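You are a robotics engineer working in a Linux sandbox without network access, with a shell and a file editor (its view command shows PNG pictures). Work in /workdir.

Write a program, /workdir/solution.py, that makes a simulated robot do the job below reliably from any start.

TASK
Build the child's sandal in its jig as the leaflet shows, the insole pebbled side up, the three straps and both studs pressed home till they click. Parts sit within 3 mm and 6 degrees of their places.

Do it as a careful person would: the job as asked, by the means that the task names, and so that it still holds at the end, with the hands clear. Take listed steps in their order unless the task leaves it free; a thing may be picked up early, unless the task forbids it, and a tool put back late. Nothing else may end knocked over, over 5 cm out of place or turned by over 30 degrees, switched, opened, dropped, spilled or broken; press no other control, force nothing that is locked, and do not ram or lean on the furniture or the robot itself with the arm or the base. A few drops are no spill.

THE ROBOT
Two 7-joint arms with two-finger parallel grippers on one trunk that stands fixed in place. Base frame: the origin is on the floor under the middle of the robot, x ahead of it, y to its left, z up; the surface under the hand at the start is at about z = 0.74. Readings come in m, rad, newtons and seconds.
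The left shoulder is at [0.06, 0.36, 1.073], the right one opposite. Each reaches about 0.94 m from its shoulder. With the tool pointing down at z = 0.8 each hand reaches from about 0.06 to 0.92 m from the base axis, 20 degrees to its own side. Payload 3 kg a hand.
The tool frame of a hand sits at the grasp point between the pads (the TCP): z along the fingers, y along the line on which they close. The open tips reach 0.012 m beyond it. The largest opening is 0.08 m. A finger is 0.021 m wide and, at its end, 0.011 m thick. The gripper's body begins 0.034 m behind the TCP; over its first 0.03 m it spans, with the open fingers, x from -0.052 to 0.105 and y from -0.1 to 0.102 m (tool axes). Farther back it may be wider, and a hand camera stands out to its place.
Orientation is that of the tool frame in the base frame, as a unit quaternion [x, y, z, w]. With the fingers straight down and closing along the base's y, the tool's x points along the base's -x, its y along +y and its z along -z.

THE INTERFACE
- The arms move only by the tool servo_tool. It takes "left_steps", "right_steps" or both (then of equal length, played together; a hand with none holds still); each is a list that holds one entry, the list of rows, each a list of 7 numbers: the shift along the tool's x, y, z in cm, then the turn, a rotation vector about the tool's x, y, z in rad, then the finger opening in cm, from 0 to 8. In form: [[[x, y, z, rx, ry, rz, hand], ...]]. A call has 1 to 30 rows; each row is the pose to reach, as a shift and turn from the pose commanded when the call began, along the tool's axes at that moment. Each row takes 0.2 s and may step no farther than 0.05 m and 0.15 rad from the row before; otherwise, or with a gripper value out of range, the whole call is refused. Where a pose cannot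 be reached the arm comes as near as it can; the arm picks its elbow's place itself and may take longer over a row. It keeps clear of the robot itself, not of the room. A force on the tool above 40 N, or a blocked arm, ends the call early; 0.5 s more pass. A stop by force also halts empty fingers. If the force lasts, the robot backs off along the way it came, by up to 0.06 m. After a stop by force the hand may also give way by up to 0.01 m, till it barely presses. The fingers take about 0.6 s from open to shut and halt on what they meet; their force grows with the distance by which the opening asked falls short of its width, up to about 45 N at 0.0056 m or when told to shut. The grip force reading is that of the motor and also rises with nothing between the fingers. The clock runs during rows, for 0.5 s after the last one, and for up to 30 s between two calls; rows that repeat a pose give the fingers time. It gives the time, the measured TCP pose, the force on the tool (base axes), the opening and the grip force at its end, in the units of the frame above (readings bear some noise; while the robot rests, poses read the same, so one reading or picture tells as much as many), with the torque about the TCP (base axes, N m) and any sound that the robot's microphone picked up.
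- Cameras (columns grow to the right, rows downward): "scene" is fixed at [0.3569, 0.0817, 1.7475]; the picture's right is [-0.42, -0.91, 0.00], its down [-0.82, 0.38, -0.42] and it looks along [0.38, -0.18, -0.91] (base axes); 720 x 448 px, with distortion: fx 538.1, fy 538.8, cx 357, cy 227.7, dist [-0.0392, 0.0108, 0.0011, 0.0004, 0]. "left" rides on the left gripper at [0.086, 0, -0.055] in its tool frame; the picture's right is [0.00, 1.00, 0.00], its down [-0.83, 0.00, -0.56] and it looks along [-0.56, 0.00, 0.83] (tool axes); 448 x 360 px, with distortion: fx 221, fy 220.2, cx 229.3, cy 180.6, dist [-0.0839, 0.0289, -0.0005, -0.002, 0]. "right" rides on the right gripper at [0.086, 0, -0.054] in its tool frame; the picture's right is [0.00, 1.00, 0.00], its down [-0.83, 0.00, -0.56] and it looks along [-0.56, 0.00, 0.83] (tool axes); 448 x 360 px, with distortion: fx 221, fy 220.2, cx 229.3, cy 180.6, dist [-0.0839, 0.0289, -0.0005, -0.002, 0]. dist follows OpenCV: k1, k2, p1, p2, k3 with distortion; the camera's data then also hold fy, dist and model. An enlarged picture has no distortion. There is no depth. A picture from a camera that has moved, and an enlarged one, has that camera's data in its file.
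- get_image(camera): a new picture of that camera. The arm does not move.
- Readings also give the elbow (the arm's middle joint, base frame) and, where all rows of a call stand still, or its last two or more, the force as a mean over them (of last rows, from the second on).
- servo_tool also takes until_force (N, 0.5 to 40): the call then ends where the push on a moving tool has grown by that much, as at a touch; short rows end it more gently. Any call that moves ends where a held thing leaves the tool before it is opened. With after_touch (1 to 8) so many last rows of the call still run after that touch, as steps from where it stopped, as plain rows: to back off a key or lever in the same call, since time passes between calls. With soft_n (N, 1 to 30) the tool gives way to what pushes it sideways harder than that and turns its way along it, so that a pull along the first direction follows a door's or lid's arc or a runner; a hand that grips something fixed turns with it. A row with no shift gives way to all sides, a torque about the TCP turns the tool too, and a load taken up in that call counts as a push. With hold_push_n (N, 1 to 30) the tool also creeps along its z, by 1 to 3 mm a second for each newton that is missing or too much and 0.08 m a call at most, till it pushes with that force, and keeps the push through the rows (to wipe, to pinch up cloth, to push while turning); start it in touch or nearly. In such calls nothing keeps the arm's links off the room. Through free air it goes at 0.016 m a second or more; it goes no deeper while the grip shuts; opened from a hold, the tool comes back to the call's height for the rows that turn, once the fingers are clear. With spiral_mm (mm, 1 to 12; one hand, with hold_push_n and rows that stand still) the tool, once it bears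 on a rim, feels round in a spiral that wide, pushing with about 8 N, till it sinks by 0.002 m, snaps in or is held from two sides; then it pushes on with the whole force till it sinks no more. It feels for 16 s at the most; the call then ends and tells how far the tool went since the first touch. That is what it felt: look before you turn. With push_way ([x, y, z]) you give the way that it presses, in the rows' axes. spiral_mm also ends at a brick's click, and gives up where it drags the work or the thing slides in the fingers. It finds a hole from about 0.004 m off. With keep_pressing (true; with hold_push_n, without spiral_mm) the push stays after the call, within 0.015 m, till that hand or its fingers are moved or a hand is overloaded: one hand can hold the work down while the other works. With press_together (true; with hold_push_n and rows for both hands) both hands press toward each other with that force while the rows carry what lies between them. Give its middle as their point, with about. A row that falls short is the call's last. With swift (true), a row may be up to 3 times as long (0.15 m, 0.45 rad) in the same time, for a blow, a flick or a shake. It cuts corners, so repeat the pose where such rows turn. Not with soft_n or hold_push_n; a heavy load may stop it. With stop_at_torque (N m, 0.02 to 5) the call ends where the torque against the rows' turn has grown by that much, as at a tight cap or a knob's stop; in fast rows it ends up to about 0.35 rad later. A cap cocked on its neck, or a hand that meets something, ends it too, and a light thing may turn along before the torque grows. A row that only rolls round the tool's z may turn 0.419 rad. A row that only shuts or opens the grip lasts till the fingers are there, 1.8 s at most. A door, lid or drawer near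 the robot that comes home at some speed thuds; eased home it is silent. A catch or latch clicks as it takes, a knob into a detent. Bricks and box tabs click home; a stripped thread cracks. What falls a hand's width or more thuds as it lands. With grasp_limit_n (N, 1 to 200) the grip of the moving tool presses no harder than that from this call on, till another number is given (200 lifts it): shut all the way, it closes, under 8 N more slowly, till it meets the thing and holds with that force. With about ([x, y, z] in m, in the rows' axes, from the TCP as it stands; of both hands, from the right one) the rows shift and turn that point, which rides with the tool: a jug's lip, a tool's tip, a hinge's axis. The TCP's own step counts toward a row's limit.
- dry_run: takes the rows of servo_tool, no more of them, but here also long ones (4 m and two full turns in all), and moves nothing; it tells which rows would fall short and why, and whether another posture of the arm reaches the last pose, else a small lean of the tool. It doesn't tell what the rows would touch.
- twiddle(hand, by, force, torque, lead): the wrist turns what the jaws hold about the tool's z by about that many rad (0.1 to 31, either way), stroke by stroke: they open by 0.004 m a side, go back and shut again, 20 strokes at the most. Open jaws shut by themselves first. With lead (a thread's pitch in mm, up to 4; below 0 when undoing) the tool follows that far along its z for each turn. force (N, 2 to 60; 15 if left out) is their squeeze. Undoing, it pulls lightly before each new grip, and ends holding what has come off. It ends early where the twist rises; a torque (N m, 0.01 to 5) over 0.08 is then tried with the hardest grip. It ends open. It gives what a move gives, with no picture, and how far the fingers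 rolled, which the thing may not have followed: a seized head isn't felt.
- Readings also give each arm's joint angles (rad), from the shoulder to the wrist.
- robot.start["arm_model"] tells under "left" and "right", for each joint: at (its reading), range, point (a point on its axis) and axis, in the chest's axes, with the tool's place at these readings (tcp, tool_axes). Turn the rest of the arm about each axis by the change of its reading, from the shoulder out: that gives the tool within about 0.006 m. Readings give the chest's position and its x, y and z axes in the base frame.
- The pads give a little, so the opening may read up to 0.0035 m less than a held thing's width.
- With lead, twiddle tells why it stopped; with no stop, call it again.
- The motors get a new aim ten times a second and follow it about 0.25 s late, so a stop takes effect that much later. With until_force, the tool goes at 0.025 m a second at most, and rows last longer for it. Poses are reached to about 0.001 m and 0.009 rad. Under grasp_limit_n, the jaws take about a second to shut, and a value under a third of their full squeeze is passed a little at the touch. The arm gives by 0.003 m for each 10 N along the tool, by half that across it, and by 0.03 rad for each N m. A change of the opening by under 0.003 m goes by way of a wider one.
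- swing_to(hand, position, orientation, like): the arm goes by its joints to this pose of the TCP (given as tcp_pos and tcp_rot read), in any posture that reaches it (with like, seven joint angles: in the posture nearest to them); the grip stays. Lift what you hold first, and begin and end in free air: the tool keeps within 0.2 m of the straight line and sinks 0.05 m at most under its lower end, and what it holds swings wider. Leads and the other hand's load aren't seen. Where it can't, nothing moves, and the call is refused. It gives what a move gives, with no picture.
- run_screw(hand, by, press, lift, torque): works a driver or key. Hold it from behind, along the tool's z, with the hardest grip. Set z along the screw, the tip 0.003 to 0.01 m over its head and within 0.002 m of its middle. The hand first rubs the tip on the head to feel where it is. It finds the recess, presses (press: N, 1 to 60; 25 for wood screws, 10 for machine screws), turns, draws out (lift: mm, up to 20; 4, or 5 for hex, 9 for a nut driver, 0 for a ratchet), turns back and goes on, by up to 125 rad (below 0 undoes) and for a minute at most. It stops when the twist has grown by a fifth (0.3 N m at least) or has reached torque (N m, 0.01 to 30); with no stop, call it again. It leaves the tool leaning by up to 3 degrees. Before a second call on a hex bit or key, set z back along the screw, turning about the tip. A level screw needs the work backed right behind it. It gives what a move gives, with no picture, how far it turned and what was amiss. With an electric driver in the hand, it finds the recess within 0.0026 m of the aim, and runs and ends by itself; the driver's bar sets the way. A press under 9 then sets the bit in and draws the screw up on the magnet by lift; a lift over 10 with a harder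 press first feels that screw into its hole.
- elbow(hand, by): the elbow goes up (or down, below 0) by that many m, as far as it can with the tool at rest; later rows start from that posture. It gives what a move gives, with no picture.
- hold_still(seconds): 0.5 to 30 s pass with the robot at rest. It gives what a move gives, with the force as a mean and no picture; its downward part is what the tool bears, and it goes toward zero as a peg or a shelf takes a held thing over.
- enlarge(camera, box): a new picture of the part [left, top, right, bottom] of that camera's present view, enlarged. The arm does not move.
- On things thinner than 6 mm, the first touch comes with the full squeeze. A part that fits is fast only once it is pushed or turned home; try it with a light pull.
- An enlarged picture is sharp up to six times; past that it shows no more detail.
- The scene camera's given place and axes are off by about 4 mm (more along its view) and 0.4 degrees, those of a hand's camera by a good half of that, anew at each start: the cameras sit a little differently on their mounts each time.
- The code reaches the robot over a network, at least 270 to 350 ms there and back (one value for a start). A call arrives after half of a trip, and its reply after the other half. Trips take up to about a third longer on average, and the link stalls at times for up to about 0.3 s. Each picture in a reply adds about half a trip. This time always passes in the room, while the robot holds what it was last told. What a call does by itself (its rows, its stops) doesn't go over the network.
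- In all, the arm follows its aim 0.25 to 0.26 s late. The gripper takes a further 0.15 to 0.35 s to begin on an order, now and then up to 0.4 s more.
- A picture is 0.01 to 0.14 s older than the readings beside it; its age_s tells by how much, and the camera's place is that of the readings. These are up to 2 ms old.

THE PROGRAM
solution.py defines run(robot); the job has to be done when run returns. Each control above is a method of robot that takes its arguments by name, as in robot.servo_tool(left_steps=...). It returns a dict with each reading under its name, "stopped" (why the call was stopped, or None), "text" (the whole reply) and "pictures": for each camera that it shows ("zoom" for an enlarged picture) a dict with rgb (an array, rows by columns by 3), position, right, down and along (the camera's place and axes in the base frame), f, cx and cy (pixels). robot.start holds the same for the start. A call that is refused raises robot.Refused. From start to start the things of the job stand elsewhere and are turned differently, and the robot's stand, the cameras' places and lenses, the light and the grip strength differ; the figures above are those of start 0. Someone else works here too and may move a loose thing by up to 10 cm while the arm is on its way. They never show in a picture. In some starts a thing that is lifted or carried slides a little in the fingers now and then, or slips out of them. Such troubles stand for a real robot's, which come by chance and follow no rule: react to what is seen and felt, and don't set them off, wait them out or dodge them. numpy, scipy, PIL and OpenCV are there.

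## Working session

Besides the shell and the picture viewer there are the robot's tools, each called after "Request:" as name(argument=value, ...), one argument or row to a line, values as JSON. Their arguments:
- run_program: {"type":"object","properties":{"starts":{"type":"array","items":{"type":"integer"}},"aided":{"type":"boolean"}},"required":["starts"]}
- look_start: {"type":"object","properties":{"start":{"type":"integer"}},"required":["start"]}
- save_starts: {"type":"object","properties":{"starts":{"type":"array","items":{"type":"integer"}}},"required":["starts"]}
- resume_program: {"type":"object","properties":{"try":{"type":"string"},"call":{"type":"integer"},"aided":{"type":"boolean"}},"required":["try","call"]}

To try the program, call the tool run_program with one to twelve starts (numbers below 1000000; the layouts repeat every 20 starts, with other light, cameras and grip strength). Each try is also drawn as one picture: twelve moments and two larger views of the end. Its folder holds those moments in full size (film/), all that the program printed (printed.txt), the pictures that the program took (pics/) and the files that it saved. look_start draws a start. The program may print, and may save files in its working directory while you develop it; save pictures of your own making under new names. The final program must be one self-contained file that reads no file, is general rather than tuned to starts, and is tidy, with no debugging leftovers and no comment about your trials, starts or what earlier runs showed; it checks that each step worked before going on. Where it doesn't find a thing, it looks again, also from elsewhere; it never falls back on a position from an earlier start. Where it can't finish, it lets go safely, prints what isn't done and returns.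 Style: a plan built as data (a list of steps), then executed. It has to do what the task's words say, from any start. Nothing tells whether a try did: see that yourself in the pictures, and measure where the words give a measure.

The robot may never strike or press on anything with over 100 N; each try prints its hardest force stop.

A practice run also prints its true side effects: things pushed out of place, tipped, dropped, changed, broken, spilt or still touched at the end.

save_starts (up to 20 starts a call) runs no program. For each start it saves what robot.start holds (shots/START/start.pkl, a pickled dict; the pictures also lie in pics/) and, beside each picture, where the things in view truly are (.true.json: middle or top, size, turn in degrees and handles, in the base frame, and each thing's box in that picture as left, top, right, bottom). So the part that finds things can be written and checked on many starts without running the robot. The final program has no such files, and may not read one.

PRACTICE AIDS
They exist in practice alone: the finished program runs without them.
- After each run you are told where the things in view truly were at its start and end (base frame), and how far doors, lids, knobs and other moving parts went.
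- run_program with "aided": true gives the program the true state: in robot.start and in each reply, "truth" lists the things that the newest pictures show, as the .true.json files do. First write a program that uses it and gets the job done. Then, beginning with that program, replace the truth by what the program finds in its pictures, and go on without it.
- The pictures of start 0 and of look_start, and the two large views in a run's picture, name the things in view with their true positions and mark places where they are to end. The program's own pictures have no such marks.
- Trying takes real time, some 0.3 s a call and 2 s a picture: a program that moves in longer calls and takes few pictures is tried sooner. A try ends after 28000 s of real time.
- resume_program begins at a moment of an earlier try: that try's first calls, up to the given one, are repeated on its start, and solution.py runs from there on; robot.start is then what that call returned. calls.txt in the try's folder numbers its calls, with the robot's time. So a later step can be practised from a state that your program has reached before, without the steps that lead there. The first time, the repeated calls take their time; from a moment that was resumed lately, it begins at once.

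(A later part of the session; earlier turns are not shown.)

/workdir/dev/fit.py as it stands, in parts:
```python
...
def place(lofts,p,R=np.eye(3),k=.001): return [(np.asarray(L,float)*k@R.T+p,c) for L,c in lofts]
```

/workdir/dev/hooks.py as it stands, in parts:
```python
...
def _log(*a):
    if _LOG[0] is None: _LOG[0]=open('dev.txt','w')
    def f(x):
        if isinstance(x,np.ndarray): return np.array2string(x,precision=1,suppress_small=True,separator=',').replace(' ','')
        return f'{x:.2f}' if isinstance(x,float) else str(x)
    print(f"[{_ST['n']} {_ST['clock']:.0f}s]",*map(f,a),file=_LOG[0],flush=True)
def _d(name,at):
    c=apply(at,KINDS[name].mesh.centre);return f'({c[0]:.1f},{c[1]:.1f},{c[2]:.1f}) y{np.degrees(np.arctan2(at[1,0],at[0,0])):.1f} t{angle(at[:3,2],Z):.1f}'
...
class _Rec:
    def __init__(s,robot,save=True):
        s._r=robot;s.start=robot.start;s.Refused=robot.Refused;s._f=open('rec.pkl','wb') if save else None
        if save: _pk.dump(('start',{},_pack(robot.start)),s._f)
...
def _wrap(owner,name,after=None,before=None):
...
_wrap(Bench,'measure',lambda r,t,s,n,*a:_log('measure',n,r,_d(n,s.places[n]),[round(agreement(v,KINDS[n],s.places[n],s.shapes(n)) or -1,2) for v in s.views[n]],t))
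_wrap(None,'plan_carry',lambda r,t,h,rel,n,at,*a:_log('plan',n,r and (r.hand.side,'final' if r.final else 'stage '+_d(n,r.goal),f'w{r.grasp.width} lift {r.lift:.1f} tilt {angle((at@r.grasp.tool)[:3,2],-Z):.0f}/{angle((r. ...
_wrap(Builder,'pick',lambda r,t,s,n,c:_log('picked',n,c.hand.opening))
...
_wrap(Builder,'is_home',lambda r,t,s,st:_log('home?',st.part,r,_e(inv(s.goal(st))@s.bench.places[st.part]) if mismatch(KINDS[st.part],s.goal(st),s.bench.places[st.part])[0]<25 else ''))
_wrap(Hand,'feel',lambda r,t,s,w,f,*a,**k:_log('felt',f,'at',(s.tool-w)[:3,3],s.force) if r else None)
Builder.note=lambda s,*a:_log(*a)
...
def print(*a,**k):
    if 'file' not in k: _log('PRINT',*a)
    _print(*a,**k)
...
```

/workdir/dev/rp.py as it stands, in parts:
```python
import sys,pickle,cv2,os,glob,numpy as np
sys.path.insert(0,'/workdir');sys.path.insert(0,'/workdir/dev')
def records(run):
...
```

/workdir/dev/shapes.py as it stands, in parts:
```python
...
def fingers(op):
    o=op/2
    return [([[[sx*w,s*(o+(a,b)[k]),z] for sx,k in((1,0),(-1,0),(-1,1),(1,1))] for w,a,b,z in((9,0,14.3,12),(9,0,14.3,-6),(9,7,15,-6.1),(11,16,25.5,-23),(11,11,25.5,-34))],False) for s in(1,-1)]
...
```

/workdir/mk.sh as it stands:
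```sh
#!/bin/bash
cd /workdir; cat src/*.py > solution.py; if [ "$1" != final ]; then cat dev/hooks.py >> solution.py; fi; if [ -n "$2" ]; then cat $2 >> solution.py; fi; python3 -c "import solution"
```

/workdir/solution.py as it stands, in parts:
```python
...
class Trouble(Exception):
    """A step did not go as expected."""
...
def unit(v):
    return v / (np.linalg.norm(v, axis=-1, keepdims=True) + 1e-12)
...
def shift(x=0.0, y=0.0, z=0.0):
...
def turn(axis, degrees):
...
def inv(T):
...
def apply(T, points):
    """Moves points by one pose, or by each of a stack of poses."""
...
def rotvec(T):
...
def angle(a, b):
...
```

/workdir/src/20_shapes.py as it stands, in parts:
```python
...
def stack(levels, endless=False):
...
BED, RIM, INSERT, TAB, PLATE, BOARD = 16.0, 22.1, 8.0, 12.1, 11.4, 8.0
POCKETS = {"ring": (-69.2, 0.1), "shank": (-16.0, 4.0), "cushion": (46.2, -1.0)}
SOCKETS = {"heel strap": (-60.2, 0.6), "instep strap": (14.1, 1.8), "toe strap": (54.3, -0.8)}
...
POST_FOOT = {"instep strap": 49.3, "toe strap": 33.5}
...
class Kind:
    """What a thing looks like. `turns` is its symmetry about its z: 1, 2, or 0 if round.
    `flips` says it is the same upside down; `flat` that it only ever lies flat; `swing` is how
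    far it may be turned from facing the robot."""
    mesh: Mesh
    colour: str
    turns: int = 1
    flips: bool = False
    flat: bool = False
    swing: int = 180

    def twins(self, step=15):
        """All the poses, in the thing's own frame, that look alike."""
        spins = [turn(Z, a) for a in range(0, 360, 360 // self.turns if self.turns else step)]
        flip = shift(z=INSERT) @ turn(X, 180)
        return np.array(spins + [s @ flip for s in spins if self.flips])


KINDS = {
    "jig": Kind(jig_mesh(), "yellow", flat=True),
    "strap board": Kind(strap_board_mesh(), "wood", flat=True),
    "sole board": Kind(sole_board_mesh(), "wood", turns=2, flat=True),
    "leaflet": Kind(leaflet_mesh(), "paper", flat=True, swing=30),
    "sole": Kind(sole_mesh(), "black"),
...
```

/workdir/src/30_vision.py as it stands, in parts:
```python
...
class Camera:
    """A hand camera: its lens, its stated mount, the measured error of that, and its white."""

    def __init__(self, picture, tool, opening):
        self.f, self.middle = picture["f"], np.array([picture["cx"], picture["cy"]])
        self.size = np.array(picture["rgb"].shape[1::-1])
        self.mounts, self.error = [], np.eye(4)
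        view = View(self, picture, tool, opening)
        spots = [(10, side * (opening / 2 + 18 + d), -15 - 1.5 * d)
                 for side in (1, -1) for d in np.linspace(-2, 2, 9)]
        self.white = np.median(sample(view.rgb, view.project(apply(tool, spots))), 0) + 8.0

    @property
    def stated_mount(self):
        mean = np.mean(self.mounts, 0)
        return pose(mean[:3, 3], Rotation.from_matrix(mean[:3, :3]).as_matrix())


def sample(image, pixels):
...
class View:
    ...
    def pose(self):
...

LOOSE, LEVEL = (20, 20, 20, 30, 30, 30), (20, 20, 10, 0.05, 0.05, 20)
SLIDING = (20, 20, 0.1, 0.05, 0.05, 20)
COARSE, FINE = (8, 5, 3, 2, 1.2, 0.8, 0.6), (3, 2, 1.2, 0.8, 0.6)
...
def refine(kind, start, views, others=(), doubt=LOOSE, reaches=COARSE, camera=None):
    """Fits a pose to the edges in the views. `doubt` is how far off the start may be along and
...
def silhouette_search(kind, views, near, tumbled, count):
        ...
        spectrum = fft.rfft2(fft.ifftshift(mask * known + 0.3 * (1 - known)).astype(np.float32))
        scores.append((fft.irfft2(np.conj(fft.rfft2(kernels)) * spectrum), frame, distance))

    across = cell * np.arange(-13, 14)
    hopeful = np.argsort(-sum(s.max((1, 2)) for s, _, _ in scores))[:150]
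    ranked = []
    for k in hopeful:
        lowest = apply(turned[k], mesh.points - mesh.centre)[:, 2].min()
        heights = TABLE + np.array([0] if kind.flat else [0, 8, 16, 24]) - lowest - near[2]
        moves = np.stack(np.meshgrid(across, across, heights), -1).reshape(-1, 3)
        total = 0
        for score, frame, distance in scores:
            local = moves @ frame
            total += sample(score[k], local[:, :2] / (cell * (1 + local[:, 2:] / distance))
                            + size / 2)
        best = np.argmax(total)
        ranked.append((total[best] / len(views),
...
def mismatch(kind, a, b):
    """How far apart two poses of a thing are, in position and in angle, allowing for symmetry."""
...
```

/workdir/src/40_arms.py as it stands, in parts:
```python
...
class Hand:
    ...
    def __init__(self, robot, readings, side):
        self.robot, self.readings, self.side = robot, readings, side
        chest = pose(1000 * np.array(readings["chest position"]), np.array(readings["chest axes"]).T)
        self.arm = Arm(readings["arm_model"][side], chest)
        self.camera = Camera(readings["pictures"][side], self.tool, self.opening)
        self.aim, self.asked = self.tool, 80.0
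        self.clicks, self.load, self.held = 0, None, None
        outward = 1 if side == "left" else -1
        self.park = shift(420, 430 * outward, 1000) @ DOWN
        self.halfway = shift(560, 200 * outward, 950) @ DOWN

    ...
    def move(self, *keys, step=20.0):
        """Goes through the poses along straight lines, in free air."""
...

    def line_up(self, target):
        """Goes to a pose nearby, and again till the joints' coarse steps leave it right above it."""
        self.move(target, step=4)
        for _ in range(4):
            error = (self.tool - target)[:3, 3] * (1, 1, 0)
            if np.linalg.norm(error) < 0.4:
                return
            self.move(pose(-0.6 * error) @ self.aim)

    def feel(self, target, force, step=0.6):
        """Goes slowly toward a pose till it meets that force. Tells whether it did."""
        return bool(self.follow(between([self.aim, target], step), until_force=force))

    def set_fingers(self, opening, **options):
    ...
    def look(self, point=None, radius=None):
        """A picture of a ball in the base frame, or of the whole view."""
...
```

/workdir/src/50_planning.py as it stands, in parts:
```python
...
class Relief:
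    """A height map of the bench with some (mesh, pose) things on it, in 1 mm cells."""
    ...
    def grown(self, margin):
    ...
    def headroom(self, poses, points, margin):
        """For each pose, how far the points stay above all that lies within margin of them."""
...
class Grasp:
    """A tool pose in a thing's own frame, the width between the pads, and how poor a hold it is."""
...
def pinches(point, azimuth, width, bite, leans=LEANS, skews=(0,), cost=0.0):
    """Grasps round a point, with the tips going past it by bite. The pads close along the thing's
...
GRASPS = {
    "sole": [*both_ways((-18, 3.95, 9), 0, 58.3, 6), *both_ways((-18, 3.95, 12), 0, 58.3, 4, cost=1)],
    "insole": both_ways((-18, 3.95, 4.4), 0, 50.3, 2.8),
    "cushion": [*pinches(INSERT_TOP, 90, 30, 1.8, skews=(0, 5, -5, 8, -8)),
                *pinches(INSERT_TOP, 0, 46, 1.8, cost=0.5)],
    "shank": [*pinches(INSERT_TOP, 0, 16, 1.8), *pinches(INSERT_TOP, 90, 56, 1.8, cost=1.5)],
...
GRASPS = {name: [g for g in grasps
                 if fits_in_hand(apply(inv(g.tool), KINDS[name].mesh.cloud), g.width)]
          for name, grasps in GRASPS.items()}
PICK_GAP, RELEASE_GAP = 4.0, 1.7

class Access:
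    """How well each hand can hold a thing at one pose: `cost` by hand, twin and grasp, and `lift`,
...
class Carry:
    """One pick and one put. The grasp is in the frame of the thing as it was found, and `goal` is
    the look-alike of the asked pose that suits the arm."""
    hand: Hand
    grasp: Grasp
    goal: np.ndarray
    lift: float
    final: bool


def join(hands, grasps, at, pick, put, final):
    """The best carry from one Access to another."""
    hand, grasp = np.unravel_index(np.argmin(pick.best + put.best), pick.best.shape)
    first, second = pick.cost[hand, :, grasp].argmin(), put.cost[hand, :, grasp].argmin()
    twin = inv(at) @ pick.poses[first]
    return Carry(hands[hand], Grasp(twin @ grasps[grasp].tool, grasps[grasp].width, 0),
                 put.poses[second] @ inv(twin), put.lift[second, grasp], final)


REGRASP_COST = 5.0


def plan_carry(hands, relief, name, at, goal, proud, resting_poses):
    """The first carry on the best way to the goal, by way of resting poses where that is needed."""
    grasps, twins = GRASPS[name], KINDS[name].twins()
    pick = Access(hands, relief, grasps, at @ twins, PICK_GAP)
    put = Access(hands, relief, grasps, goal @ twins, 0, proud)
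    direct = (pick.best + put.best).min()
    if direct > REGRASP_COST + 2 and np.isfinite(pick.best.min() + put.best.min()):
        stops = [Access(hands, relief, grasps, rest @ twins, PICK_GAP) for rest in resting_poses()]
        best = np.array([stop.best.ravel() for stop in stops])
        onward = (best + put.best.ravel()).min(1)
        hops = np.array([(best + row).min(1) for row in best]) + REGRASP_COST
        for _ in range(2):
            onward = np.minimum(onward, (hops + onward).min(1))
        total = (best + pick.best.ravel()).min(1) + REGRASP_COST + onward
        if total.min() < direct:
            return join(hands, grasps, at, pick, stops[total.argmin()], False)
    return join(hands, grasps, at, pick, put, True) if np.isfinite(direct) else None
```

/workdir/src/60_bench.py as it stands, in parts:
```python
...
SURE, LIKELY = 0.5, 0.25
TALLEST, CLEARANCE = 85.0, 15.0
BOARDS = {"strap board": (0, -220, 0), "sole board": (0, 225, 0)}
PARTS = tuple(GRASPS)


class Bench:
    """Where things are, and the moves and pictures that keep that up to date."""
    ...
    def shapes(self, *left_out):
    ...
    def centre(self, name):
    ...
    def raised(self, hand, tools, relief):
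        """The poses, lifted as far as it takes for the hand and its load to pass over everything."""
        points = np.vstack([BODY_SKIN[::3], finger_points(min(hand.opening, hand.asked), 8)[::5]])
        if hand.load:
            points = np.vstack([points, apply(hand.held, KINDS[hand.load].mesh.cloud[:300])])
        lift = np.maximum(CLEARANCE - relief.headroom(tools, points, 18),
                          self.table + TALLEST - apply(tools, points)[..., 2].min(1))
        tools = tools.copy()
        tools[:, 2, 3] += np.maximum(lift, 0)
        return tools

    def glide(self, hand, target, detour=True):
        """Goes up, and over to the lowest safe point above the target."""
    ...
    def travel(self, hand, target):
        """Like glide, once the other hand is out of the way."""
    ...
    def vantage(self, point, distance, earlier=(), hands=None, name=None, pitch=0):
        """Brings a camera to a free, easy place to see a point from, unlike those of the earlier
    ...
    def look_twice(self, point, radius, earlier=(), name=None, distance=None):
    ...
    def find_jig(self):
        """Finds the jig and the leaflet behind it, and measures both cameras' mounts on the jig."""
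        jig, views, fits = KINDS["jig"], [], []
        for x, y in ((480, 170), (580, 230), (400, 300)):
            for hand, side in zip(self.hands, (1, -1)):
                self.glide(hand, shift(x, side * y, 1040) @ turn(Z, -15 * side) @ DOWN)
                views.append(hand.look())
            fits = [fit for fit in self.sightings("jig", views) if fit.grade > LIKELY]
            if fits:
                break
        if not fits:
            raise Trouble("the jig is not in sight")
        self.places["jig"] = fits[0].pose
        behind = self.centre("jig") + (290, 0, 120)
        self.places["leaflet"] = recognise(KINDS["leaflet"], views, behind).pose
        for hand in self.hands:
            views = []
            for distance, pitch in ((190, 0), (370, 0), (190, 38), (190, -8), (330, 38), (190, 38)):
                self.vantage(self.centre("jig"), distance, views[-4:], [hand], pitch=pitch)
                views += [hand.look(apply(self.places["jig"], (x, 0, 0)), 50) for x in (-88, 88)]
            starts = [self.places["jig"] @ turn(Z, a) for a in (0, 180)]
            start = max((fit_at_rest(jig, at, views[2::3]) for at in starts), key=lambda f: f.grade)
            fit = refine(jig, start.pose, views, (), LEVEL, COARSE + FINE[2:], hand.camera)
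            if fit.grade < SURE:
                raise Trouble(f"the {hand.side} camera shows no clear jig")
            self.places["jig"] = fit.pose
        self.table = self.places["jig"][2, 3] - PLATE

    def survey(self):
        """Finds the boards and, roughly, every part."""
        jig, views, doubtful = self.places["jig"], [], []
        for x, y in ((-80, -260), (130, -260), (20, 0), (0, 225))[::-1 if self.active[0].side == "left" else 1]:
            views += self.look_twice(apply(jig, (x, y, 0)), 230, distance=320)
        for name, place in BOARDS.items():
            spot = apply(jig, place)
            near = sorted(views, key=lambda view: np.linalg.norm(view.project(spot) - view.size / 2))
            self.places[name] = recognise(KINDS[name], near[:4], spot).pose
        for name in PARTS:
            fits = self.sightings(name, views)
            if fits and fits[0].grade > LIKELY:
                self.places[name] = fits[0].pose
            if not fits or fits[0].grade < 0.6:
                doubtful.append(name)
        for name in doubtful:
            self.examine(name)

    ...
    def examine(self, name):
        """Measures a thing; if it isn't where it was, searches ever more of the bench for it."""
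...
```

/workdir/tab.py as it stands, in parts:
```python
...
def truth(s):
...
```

```bash
cd /workdir && python3 - <<'E'
def sub(p,*pairs):
    s=open(p).read()
    for a,b in zip(pairs[::2],pairs[1::2]):
        assert s.count(a)==1,(p,a,s.count(a));s=s.replace(a,b)
    open(p,'w').write(s)
open('dev/sub.py','w').write('''def sub(p,*pairs):
    p='/workdir/'+p;s=open(p).read()
    for a,b in zip(pairs[::2],pairs[1::2]):
        assert s.count(a)==1,(p,a,s.count(a));s=s.replace(a,b)
    open(p,'w').write(s)
def cut(p,a,b,new):
    p='/workdir/'+p;s=open(p).read();i=s.index(a);j=s.index(b,i) if b else len(s)
    open(p,'w').write(s[:i]+new+s[j:])
''')
import sys;sys.path.insert(0,'dev')
from sub import cut
cut('src/40_arms.py','    def line_up','    def feel','')
sub('src/40_arms.py','''    @property
    def posture''','''    @property
    def torque(self):
        return 1000 * np.array(self.readings[self.side + "_wrist_torque"])

    @property
    def posture''','self.clicks, self.load, self.held = 0, None, None','self.clicks, self.load = 0, None')
sub('src/30_vision.py','[0, 8, 16, 24]','[0, 8, 17, 26, 34]','LOOSE, LEVEL = (20, 20, 20, 30, 30, 30), (20, 20, 10, 0.05, 0.05, 20)\nSLIDING = (20, 20, 0.1, 0.05, 0.05, 20)','LOOSE, LEVEL = (20, 20, 20, 30, 30, 30), (20, 20, 10, 0.005, 0.005, 20)\nSLIDING = (20, 20, 0.02, 0.005, 0.005, 20)')
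sub('src/60_bench.py','TALLEST, CLEARANCE = 85.0, 15.0','TRAVEL_HEIGHT, CARRY_HEIGHT, CLEARANCE = 85.0, 45.0, 15.0',
'''            points = np.vstack([points, apply(hand.held, KINDS[hand.load].mesh.cloud[:300])])
        lift = np.maximum(CLEARANCE - relief.headroom(tools, points, 18),
                          self.table + TALLEST - apply(tools, points)[..., 2].min(1))
''','''            points = np.vstack([points, apply(hand.load.held, hand.load.kind.mesh.cloud[:300])])
        floor = self.table + (CARRY_HEIGHT if hand.load else TRAVEL_HEIGHT)
        lift = np.maximum(CLEARANCE - relief.headroom(tools, points, 18),
                          floor - apply(tools, points)[..., 2].min(1))
''',
'''            for distance, pitch in ((190, 0), (370, 0), (190, 38), (190, -8), (330, 38), (190, 38)):
                self.vantage(self.centre("jig"), distance, views[-4:], [hand], pitch=pitch)
''','''            for x, y, distance, pitch in CALIBRATION:
                self.vantage(self.centre("jig") + (x, y, 0), distance, views[-4:], [hand], pitch=pitch)
''','''            if fit.grade < SURE:
                raise Trouble(f"the {hand.side} camera''','''            if np.median([grade or 0 for grade in fit.grades]) < SURE:
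                raise Trouble(f"the {hand.side} camera''',
'PARTS = tuple(GRASPS)\n','''CALIBRATION = ((-90, 0, 220, 0), (0, 90, 370, 0), (90, 0, 220, 38), (0, -70, 190, -8),
               (-120, 0, 330, 38))
PARTS = tuple(GRASPS)
''','fits[0].grade < 0.6:\n                doubtful','fits[0].grade < SURE:\n                doubtful')
sub('src/20_shapes.py','''    `flips` says''','''    `flips` says''')
cut('src/50_planning.py','REGRASP_COST = 5.0',None,'''REGRASP_COST = 5.0


def plan_carry(hands, relief, name, at, goal, proud, resting_poses):
    """The first carry on the best way to the goal, by way of resting poses where that is needed."""
    grasps, twins = GRASPS[name], KINDS[name].twins()
    pick = Access(hands, relief, grasps, at @ twins, PICK_GAP)
    put = Access(hands, relief, grasps, goal @ twins, 0, proud)
    direct = (pick.best + put.best).min()
    if direct > REGRASP_COST + 2 and np.isfinite(pick.best.min() + put.best.min()):
        stops = [Access(hands, relief, grasps, rest @ twins, PICK_GAP) for rest in resting_poses()]
        best = np.array([stop.best.ravel() for stop in stops]).reshape(-1, put.best.size)
        onward = (best + put.best.ravel()).min(1)
        for _ in range(2):
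            onward = np.minimum(onward, [((best + row).min(1) + onward).min() + REGRASP_COST
                                         for row in best])
        total = (best + pick.best.ravel()).min(1) + REGRASP_COST + onward
        if total.min(initial=np.inf) < direct:
            return join(hands, grasps, at, pick, stops[total.argmin()], False)
    return join(hands, grasps, at, pick, put, True) if np.isfinite(direct) else None


def plan_removal(hands, relief, name, at, resting_poses):
    """The best carry that takes a thing to any of the resting poses."""
    grasps, twins = GRASPS[name], KINDS[name].twins()
    pick = Access(hands, relief, grasps, at @ twins, PICK_GAP)
    stops = [Access(hands, relief, grasps, rest @ twins, PICK_GAP) for rest in resting_poses]
    costs = np.array([(pick.best + stop.best).min() for stop in stops])
    if np.isfinite(costs).any():
        return join(hands, grasps, at, pick, stops[costs.argmin()], False)
    return None
''')
sub('src/50_planning.py','''    goal: np.ndarray
    lift: float
''','''    goal: np.ndarray
''','put.poses[second] @ inv(twin), put.lift[second, grasp], final)','put.poses[second] @ inv(twin), final)','PICK_GAP, RELEASE_GAP = 4.0, 1.7','PICK_GAP = 4.0')
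E
cat > src/70_building.py <<'E'


# ---------------------------------------------------------------- building

@dataclass
class Seat:
    """How a part goes in. It meets the mouth `entry` above its place and is guided over the next
    `lead_in`. It may be let go `proud` above its place, or is pushed till it gives its `clicks`."""
    entry: float
    lead_in: float = 0.0
    proud: float = 1.0
    clicks: int = 0


@dataclass
class Fitting:
    """A step that sets a part on a base; `place` is its pose there."""
    part: str
    base: str
    place: np.ndarray
    seat: Seat


@dataclass
class Check:
    """A step that makes sure that some parts are still in their places."""
    parts: tuple


@dataclass
class Load:
    """A part in the fingers: its pose in the tool frame, the grasp, and where it was taken from."""
    name: str
    held: np.ndarray
    grasp: Grasp
    source: np.ndarray

    @property
    def kind(self):
        return KINDS[self.name]


SQUEEZE, BLOCKED, SEATING, CLICKING = 40, 4.5, 9.0, 30.0
GIVE_ALONG, GIVE_ACROSS = 0.3, 0.15
ATTEMPTS = 9
RESTING_TILTS = {"heel strap": (0, -45), "pink stud": (0, 90), "yellow stud": (0, 90)}
PRESS_POINTS = {
    "sole": [(-70, 0, BED), (70, -3, BED)],
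    "cushion": [(0, 0, INSERT)], "shank": [(-14, 0, INSERT), (14, 0, INSERT)],
    "ring": [(0, 0, INSERT)], "core": [(0, 0, INSERT)],
    "insole": [(-60, 0, 7.2), (0, 3, 7.2), (60, -2, 7.2)],
    "toe strap": [(0, 0, POST_FOOT["toe strap"] + 7)],
    "instep strap": [(0, 0, POST_FOOT["instep strap"] + 7)],
    "heel strap": [(0, 31, 36.4), (0, -31, 36.4)],
    "pink stud": [(0, 0, 13)], "yellow stud": [(0, 0, 13)],
}


class Builder:
    """Carries out steps, checking each."""

    def __init__(self, robot):
        self.bench = Bench(robot)
        self.done, self.clicks = {}, dict.fromkeys(PARTS, 0)

    def goal(self, step):
        return self.bench.places[step.base] @ step.place

    # ------------------------------------------------------------ taking and letting go

    def pick(self, name, carry):
        bench, hand, kind = self.bench, carry.hand, KINDS[name]
        at, width = bench.places[name], carry.grasp.width
        target = at @ carry.grasp.tool
        bench.travel(hand, target)
        hand.set_fingers(width + 2 * PICK_GAP)
        view = hand.look(bench.centre(name), kind.mesh.radius + 14)
        fit = refine(kind, at, [view], bench.shapes(name), SLIDING)
        distance, turned = mismatch(kind, fit.pose, at)
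        if fit.grades[0] is not None and (fit.grade < LIKELY or distance > 1.8 or turned > 4):
            raise Trouble(f"the {name} has moved")
        if hand.feel(shift(z=12) @ target, 8, step=5) or hand.feel(target, 6, step=1.5):
            raise Trouble(f"the fingers met something by the {name}")
        hand.set_fingers(0, grasp_limit_n=SQUEEZE)
        if not -4.5 < hand.opening - width < 2.5:
            hand.set_fingers(width + 2 * PICK_GAP)
            raise Trouble(f"the fingers did not close on the {name}")
        hand.load = Load(name, inv(hand.tool) @ bench.places.pop(name), carry.grasp, at)
        hand.move(shift(z=15) @ hand.aim, step=4)

    def check_load(self, hand):
        """Measures how the part sits in the fingers."""
        load = hand.load
        if hand.opening < load.grasp.width - 5:
            raise Trouble(f"the {load.name} slipped out of the fingers")
        at, mesh = hand.tool @ load.held, load.kind.mesh
        view = hand.look(apply(at, mesh.centre), mesh.radius + 14)
        firm = refine(load.kind, at, [view], (), (0.08,) * 3 + (0.4,) * 3, FINE)
        slid = refine(load.kind, at, [view], (), (3,) * 3 + (8,) * 3)
        fit = slid if slid.grade > firm.grade + 0.08 else firm
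        if fit.grade < LIKELY:
            raise Trouble(f"the {load.name} is not as it should be in the fingers")
        load.held = inv(hand.tool) @ fit.pose
        load.held[1, 3] -= (load.held @ load.grasp.tool)[1, 3]

    def aim_load(self, hand, goal, proud):
        """The tool's pose that puts the load at its goal, and how far above that it must let go."""
        load = hand.load
        access = Access([hand], self.bench.relief(), [Grasp(inv(load.held), load.grasp.width, 0)],
                        goal @ load.kind.twins(), 0, proud + 1.5)
        cost = access.cost.ravel() + 3 * (np.arange(access.cost.size) > 0)
        if not np.isfinite(cost.min()):
            raise Trouble(f"the {load.name} has slid too far in the fingers")
        return access.tools[cost.argmin(), 0], access.lift[cost.argmin(), 0]

    def bring(self, hand, goal, seat):
        """Carries the load to just above the mouth of its place. Gives what aim_load gives."""
        self.bench.travel(hand, goal @ inv(hand.load.held))
        self.check_load(hand)
        tool, _ = self.aim_load(hand, goal, seat.proud)
        if np.linalg.norm(rotvec(tool @ inv(hand.aim))) > 0.06:
            self.bench.travel(hand, tool)
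        if hand.feel(shift(z=seat.entry + 7) @ tool, 8, step=5):
            raise Trouble(f"the {hand.load.name} met something on its way down")
        self.check_load(hand)
        return self.aim_load(hand, tool @ hand.load.held, seat.proud)

    def release(self, hand, at):
        """Takes the push off the load, opens just wide enough and rises."""
        if hand.force[2] > 2:
            hand.move(pose(hand.force * (GIVE_ACROSS, GIVE_ACROSS, GIVE_ALONG)) @ hand.aim, step=2)
        self.bench.places[hand.load.name], hand.load = at, None
        hand.set_fingers(hand.opening + 5.5)
        hand.move(shift(z=20) @ hand.aim, step=4)

    def set_down(self, hand, tool):
        """Lowers the load till it stands on something, and leaves it there."""
        if not hand.feel(shift(z=4) @ tool, 6, step=3):
            hand.feel(shift(z=-2) @ tool, 3.5)
        self.release(hand, hand.tool @ hand.load.held)

    def make_safe(self):
        """Puts back what a hand still holds, or notes where a part was lost."""
        bench = self.bench
        for hand in bench.hands:
            for _ in range(3):
                load = hand.load
                if load and hand.opening < max(load.grasp.width - 5, 1):
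                    height = hand.tool[2, 3] - (load.source @ load.grasp.tool)[2, 3]
                    bench.places[load.name], hand.load = shift(z=-height) @ hand.tool @ load.held, None
                elif load:
                    try:
                        bench.travel(hand, load.source @ inv(load.held))
                        self.set_down(hand, load.source @ inv(load.held))
                    except Trouble as trouble:
                        print(f"While putting the {load.name} back, {trouble}.")

    # ------------------------------------------------------------ setting parts in

    def way_in(self, hand, seat):
        """The direction in which a blocked part has to move: with the push of a lead-in, or else
        away from the side on which it bears."""
        force, torque, load = hand.force, hand.torque, hand.load
        if seat.lead_in:
            return unit(force * (1, 1, 0))
        at = hand.tool @ load.held
        lever = apply(at, load.kind.mesh.centre) - hand.tool[:3, 3]
        bearing = np.cross(Z, torque - np.cross(lever, force))
        sides = bearing @ at[:3, :3] / np.ptp(load.kind.mesh.points, axis=0)
        return -unit(at[:3, :2] @ sides[:2] * (1, 1, 0))

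    def find_mouth(self, hand, tool, seat):
        """Feels for the way in, till the part is past the lead-in. Tells whether it got there."""
        aside, height = np.zeros(3), seat.entry + 1.5
        inside = max(seat.entry - seat.lead_in - 1.6, 1.6)
        for _ in range(28):
            hand.move(pose(aside + height * Z) @ tool, step=1.5)
            reached = (hand.tool - tool)[2, 3]
            self.note("mouth", height, reached, aside[:2], (hand.tool - tool)[:2, 3], hand.force, hand.torque)
            if reached < inside:
                return True
            if hand.force[2] > BLOCKED * (2 if seat.lead_in else 1):
                aside, height = 0.8 * aside + 0.65 * self.way_in(hand, seat), reached + 0.7
            else:
                aside, height = aside + 0.6 * GIVE_ACROSS * hand.force * (1, 1, 0), height - 2.2
        return False

    def push(self, hand, name, seat, depth):
        """Presses down by at most that depth, giving way to the sides, till the part is home."""
        limit = CLICKING if seat.clicks else SEATING
        bottom = hand.tool[2, 3] - depth - (GIVE_ALONG * limit if seat.clicks else 1)
        while hand.aim[2, 3] > bottom + 0.1 and hand.force[2] < limit:
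            down = min(hand.aim[2, 3] - bottom, 2.5, 0.5 + GIVE_ALONG * (limit - hand.force[2]))
            heard = hand.clicks
            hand.move(pose(0.6 * GIVE_ACROSS * hand.force * (1, 1, 0) - down * Z) @ hand.aim, step=0.8)
            self.clicks[name] += hand.clicks - heard
            self.note("push", hand.tool[2, 3] - bottom - (GIVE_ALONG * limit if seat.clicks else 1), hand.force, hand.torque, self.clicks[name])

    def insert(self, step, carry):
        hand, seat = carry.hand, step.seat
        tool, lift = self.bring(hand, carry.goal, seat)
        self.clicks[step.part] = 0
        if self.find_mouth(hand, tool, seat):
            self.push(hand, step.part, seat, (hand.tool - tool)[2, 3] - lift)
        elif seat.clicks:
            raise Trouble(f"the {step.part} found no way in")
        self.release(hand, tool @ hand.load.held)

    def press(self, step):
        """Coaxes a part that is nearly in place: shut fingers draw it over and press it down."""
        bench, name, kind = self.bench, step.part, KINDS[step.part]
        at, goal = bench.places[name], self.goal(step)
        if kind.flips and at[2, 2] < 0:
            at = at @ kind.twins()[-1]
        points = np.array(PRESS_POINTS[name])
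        point = points[np.argmax(apply(at, points)[:, 2] - apply(goal, points)[:, 2])]
        taps = [tap for azimuth in range(0, 360, 45) for tap in pinches((0, 0, 0), azimuth, 0, 0)]
        access = Access(bench.hands, bench.relief(name), taps, pose(apply(at, point))[None], 0, 1.5)
        if not np.isfinite(access.best.min()):
            raise Trouble(f"no finger can get at the {name}")
        number, tap = np.unravel_index(access.best.argmin(), access.best.shape)
        hand, tool = bench.hands[number], access.tools[0, tap]
        bench.travel(hand, tool)
        hand.set_fingers(0)
        if hand.feel(shift(z=10) @ tool, 6, step=5):
            raise Trouble(f"the fingers met something above the {name}")
        hand.feel(shift(z=-3) @ tool, 3.5)
        astray = apply(goal, kind.mesh.centre) - apply(at, kind.mesh.centre)
        if not step.seat.clicks:
            hand.move(shift(z=-1) @ hand.aim, pose(astray * (1.2, 1.2, 0) - 1.5 * Z) @ hand.aim, step=0.8)
        self.push(hand, name, step.seat, 3 + abs(astray[2]))
        hand.move(shift(z=25) @ hand.aim, step=4)

    # ------------------------------------------------------------ steps

    def resting_poses(self, name):
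        """Poses on free, flat patches of the bench where a part can be left for a while."""
        bench, kind = self.bench, KINDS[name]
        relief, room = bench.relief(), int(kind.mesh.radius) + 18
        highest = relief.grown(room)
        lowest = cv2.erode(relief.maps[0], np.ones((2 * room - 24,) * 2, np.uint8))
        jig, spots = bench.places["jig"], []
        grid = np.stack(np.meshgrid(np.arange(room - 190, 121, 10), np.arange(-440, 441, 10), [0]), -1)
        grid = apply(jig, grid.reshape(-1, 3))
        cells = tuple((grid[:, :2] - Relief.CORNER).astype(int).T)
        grid[:, 2] = highest[cells]
        free = (highest[cells] - lowest[cells] < 1.5) & (grid[:, 2] < bench.table + BOARD + 2)
        crowding = relief.grown(room + 45)[cells] - grid[:, 2]
        ease = np.hypot(grid[:, 0] - 540, (np.abs(grid[:, 1]) - 200) / 2) + 2 * crowding
        for spot in grid[free][np.argsort(ease[free])]:
            if len(spots) < 3 and all(np.linalg.norm(spot - other) > 130 for other in spots):
                spots.append(spot)
        poses = []
        for spot, tilt in itertools.product(spots, RESTING_TILTS.get(name, (0,))):
            swing = 360 // kind.turns if kind.turns else 360 if tilt else 1
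            for yaw in range(0, swing, 45):
                at = turn(Z, yaw) @ turn(Y, tilt) @ pose(-kind.mesh.centre)
                poses.append(pose(spot - apply(at, kind.mesh.points)[:, 2].min() * Z) @ at)
        return poses

    def plan(self, step):
        """The part to move next and its carry: the step's own part, or one that is in the way."""
        bench, name = self.bench, step.part

        def carry_without(*others):
            return plan_carry(bench.hands, bench.relief(name, *others), name, bench.places[name],
                              self.goal(step), step.seat.proud, lambda: self.resting_poses(name))

        carry = carry_without()
        if carry:
            return name, carry
        gaps = {other: np.linalg.norm(bench.centre(other) - bench.centre(name))
                for other in PARTS if other in bench.places and other not in (name, *self.done)}
        for other in sorted(gaps, key=gaps.get)[:3]:
            if carry_without(other):
                bench.examine(other)
                rests = [at for at in self.resting_poses(other)
                         if np.linalg.norm(at[:3, 3] - bench.centre(name)) > 150]
                carry = plan_removal(bench.hands, bench.relief(other), other, bench.places[other], rests)
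                if carry:
                    return other, carry
        raise Trouble(f"no hand can take the {name} to its place")

    def offset(self, step):
        """Measures a part and its base. Gives how far the part is from its place."""
        bench, kind = self.bench, KINDS[step.part]
        bench.examine(step.part)
        if mismatch(kind, bench.places[step.part], self.goal(step))[0] < 12 and step.base != "jig":
            fit = refine(KINDS[step.base], bench.places[step.base], bench.views[step.part],
                         bench.shapes(step.base), (1, 1, 0.01, 0.005, 0.005, 0.1), FINE[1:])
            if fit.grade > LIKELY:
                bench.places[step.base] = fit.pose
        return mismatch(kind, bench.places[step.part], self.goal(step))

    def fit(self, step):
        presses = 0
        for _ in range(ATTEMPTS):
            try:
                distance, turned = self.offset(step)
                if distance < 2.0 and turned < 4:
                    self.done[step.part] = step
                    return
                if distance < step.seat.entry + 1.5 and turned < 30 and presses < 2:
                    presses += 1
                    self.press(step)
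                    continue
                name, carry = self.plan(step)
                self.pick(name, carry)
                presses = 0
                if carry.final:
                    self.insert(step, carry)
                else:
                    self.set_down(carry.hand, self.bring(carry.hand, carry.goal, Seat(0))[0])
            except Trouble as trouble:
                print(f"{step.part}: {trouble}; looking again.")
                self.make_safe()
        raise Trouble(f"the {step.part} would not go in")

    def check(self, step):
        bench = self.bench
        views = bench.look_twice(bench.centre("sole") + 10 * Z, 115, distance=230)
        for name in step.parts:
            kind, at, others = KINDS[name], bench.places[name], bench.shapes(name)
            fit = refine(kind, at, views, others, LOOSE, FINE)
            self.note("check", name, fit.grades, mismatch(kind, fit.pose, at))
            distance, turned = mismatch(kind, fit.pose, self.goal(self.done[name]))
            if fit.grade < LIKELY or distance > 2.2 or turned > 5:
                self.fit(self.done.pop(name))

    def note(self, *what):
        pass
E
cat > src/80_plan.py <<'E'


# ---------------------------------------------------------------- the job

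POCKET = Seat(entry=INSERT, proud=6.5)
SOCKET = Seat(entry=TAB, lead_in=3.5, clicks=2)
POST = Seat(entry=7, lead_in=2, clicks=1)

PLAN = [
    Fitting("sole", "jig", shift(), Seat(entry=10.4, lead_in=4.4)),
    Fitting("cushion", "sole", shift(*POCKETS["cushion"], BED - INSERT), POCKET),
    Fitting("shank", "sole", shift(*POCKETS["shank"], BED - INSERT), POCKET),
    Fitting("ring", "sole", shift(*POCKETS["ring"], BED - INSERT), POCKET),
    Fitting("core", "ring", shift(), POCKET),
    Check(("cushion", "shank", "ring", "core")),
    Fitting("insole", "sole", shift(z=BED), Seat(entry=RIM - BED, lead_in=3)),
    Fitting("toe strap", "sole", shift(*SOCKETS["toe strap"], RIM), SOCKET),
    Fitting("instep strap", "sole", shift(*SOCKETS["instep strap"], RIM), SOCKET),
    Fitting("heel strap", "sole", shift(*SOCKETS["heel strap"], RIM), SOCKET),
    Fitting("pink stud", "toe strap", shift(z=POST_FOOT["toe strap"]), POST),
    Fitting("yellow stud", "instep strap", shift(z=POST_FOOT["instep strap"]), POST),
    Check(("sole", "insole", "toe strap", "instep strap", "heel strap", "pink stud", "yellow stud")),
]


def run(robot):
    builder = Builder(robot)
    bench = builder.bench
    try:
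        bench.find_jig()
        bench.survey()
        for step in PLAN:
            if isinstance(step, Fitting):
                builder.fit(step)
            else:
                builder.check(step)
        print("The sandal is built.")
    except Trouble as trouble:
        missing = [step.part for step in PLAN
                   if isinstance(step, Fitting) and step.part not in builder.done]
        print(f"Stopped, because {trouble}. Not done: {', '.join(missing)}.")
    for hand in bench.active:
        bench.glide(hand, hand.park)
E
python3 - <<'E'
import sys;sys.path.insert(0,'/workdir/dev')
from sub import *
cut('dev/hooks.py',"_wrap(None,'plan_carry'","_wrap(Hand,'feel'",'''_wrap(Builder,'plan',lambda r,t,s,st:_log('plan',r[0],r[1].hand.side,'final' if r[1].final else 'stage '+_d(r[0],r[1].goal),f'w{r[1].grasp.width} tilt {angle((s.bench.places[r[0]]@r[1].grasp.tool)[:3,2],-Z):.0f}/{angle((r[1].goal@r[1].grasp.tool)[:3,2],-Z):.0f}',t))
_wrap(Builder,'pick',lambda r,t,s,n,c:_log('picked',n,c.hand.opening))
def _pre(s,h,*a,**k): _ST['held']=h.load.held.copy()
_wrap(Builder,'check_load',lambda r,t,s,h:_log('load','shift',apply(h.load.held,h.load.kind.mesh.centre)-apply(_ST['held'],h.load.kind.mesh.centre),'rot',np.degrees(rotvec(h.load.held@inv(_ST['held']))),'open',h.opening),_pre)
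_wrap(Builder,'offset',lambda r,t,s,st:_log('offset',st.part,np.array(r),apply(s.bench.places[st.part],KINDS[st.part].mesh.centre)-apply(s.goal(st),KINDS[st.part].mesh.centre),'base',_d(st.base,s.bench.places[st.base])) if r[0]<25 else None)
_wrap(Builder,'press',None,lambda s,st:_log('PRESS',st.part))
def _save(r,t,s,st):
    b=s.bench;_pk.dump(dict(places=b.places,table=b.table,done=list(s.done),errors=[h.camera.error for h in b.hands],aims=[(h.aim,h.asked) for h in b.hands],active=[h.side for h in b.active],start=_ST['start']),open(f"state{_ST['n']}.pkl",'wb'));_log('DONE',st.part)
_wrap(Builder,'fit',_save)
''')
sub('dev/hooks.py',"        s._r=robot;","        _ST.setdefault('start',robot.start);s._r=robot;")
E
./mk.sh; python3 - <<'E'
import sys;sys.path.insert(0,'/workdir/dev')
from tab import truth
print([(s,truth(s)['heel strap']['tilt'],truth(s)['heel strap']['centre'][2]) for s in range(20) if 'heel strap' in truth(s)])
from solution import *
m=KINDS['heel strap'].mesh
for t in (-40,-43,-45,-47,-50):
    p=apply(turn(Y,t),m.points);print(t,p[m.points[:,2]<0,2].min().round(1),p[m.points[:,0]<-30,2].min().round(1))
E
```

```text
[(0, 45, 0.752), (1, 45, 0.752), (2, 0, 0.779), (3, 45, 0.76), (4, 1, 0.778), (5, 38, 0.755), (6, 45, 0.752), (7, 45, 0.76), (8, 45, 0.752), (9, 32, 0.766), (10, 32, 0.766), (11, 52, 0.763), (12, 45, 0.752), (13, 45, 0.752), (14, 43, 0.757), (15, 45, 0.752), (16, 45, 0.76), (17, 0, 0.779), (18, 30, 0.763), (19, 11, 0.771)]
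-40 -13.4 -7.8
-43 -13.3 -10.8
-45 -13.2 -12.7
-47 -13.1 -14.7
-50 -12.9 -17.6
```

Request:
run_program(
  starts=[2,3],
  aided=true,
)

```text
start 2: the program ran to its end; ended at 467 s after 224 calls; force stops 0; side effects: none; picture: runs/013_start2/film.png
truly, at the start (base frame, m): sandal jig middle [0.665, 0.015, 0.751], turned -90.0 degrees; sandal sole middle [0.702, 0.18, 0.769], turned -86.0 degrees; heel ring middle [0.56, -0.295, 0.76], turned -90.0 degrees; heel core middle [0.55, -0.235, 0.76], turned -90.0 degrees; shank middle [0.64, -0.295, 0.76], turned -90.0 degrees; ball cushion middle [0.717, -0.29, 0.76], turned -90.0 degrees; sandal insole middle [0.693, 0.304, 0.762], turned -86.0 degrees; toe strap middle [0.492, -0.248, 0.766], turned -93.0 degrees; instep strap middle [0.629, -0.388, 0.774], turned -15.0 degrees; heel strap middle [0.586, -0.155, 0.779], turned -90.0 degrees; pink stud middle [0.707, -0.228, 0.754], turned -151.0 degrees; yellow stud middle [0.788, -0.362, 0.746], turned 105.0 degrees; strap board middle [0.665, -0.205, 0.766], turned -90.0 degrees; sole board middle [0.698, 0.24, 0.749], turned -86.0 degrees; yellow duster middle [0.651, -0.574, 0.754]
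truly, at the end (base frame, m): sandal jig middle [0.665, 0.015, 0.751], turned -90.0 degrees; sandal sole middle [0.665, 0.014, 0.763], turned -90.0 degrees; heel ring middle [0.56, -0.295, 0.76], turned -90.0 degrees; heel core middle [0.55, -0.235, 0.76], turned -90.0 degrees; shank middle [0.64, -0.295, 0.76], turned -90.0 degrees; ball cushion middle [0.717, -0.29, 0.76], turned -90.0 degrees; sandal insole middle [0.693, 0.305, 0.762], turned -86.0 degrees; toe strap middle [0.492, -0.248, 0.766], turned -93.0 degrees; instep strap middle [0.629, -0.388, 0.774], turned -15.0 degrees; heel strap middle [0.586, -0.155, 0.779], turned -90.0 degrees; pink stud middle [0.707, -0.228, 0.754], turned -151.0 degrees; yellow stud middle [0.788, -0.362, 0.746], turned 105.0 degrees; yellow-banded insole pair middle [0.544, 0.62, 0.749], turned -177.0 degrees; yellow duster middle [0.651, -0.574, 0.754]; green-banded insole pair middle [0.638, 0.62, 0.749], turned 178.0 degrees; strap board middle [0.665, -0.205, 0.766], turned -90.0 degrees
Stopped, because the sole would not go in. Not done: sole, cushion, shank, ring, core, insole, toe strap, instep strap, heel strap, pink stud, yellow stud.

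start 3: the program ran to its end; ended at 135 s after 56 calls; force stops 0; side effects: none; picture: runs/013_start3/film.png
truly, at the start (base frame, m): sandal jig middle [0.615, 0.015, 0.751], turned -90.0 degrees; sandal sole middle [0.605, 0.184, 0.769], turned -88.0 degrees; heel ring middle [0.51, -0.295, 0.76], turned -90.0 degrees; heel core middle [0.5, -0.235, 0.76], turned -90.0 degrees; shank middle [0.59, -0.295, 0.76], turned -90.0 degrees; ball cushion middle [0.667, -0.29, 0.76], turned -90.0 degrees; sandal insole middle [0.601, 0.309, 0.762], turned -88.0 degrees; toe strap middle [0.614, -0.375, 0.766], turned 148.0 degrees; instep strap middle [0.908, -0.324, 0.774], turned 149.0 degrees; heel strap middle [0.601, -0.186, 0.76], turned -11.0 degrees; pink stud middle [0.695, -0.383, 0.746], turned 144.0 degrees; yellow stud middle [0.498, -0.394, 0.746], turned -137.0 degrees; sole board middle [0.603, 0.244, 0.749], turned -88.0 degrees; strap board middle [0.615, -0.205, 0.766], turned -90.0 degrees
truly, at the end (base frame, m): sandal jig middle [0.615, 0.015, 0.751], turned -90.0 degrees; sandal sole middle [0.605, 0.184, 0.769], turned -88.0 degrees; heel ring middle [0.51, -0.295, 0.76], turned -90.0 degrees; heel core middle [0.5, -0.235, 0.76], turned -90.0 degrees; shank middle [0.59, -0.295, 0.76], turned -90.0 degrees; ball cushion middle [0.667, -0.29, 0.76], turned -90.0 degrees; sandal insole middle [0.601, 0.309, 0.762], turned -88.0 degrees; toe strap middle [0.614, -0.375, 0.766], turned 148.0 degrees; instep strap middle [0.908, -0.324, 0.774], turned 149.0 degrees; heel strap middle [0.601, -0.186, 0.76], turned -11.0 degrees; pink stud middle [0.695, -0.383, 0.746], turned 144.0 degrees; yellow stud middle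 [0.498, -0.394, 0.746], turned -137.0 degrees; yellow duster middle [0.6, -0.574, 0.754]; green-banded insole pair middle [0.588, 0.62, 0.749], turned 178.0 degrees; sole board middle [0.603, 0.244, 0.749], turned -88.0 degrees; strap board middle [0.615, -0.205, 0.766], turned -90.0 degrees
Stopped, because no hand can get a view of that place. Not done: sole, cushion, shank, ring, core, insole, toe strap, instep strap, heel strap, pink stud, yellow stud.
```

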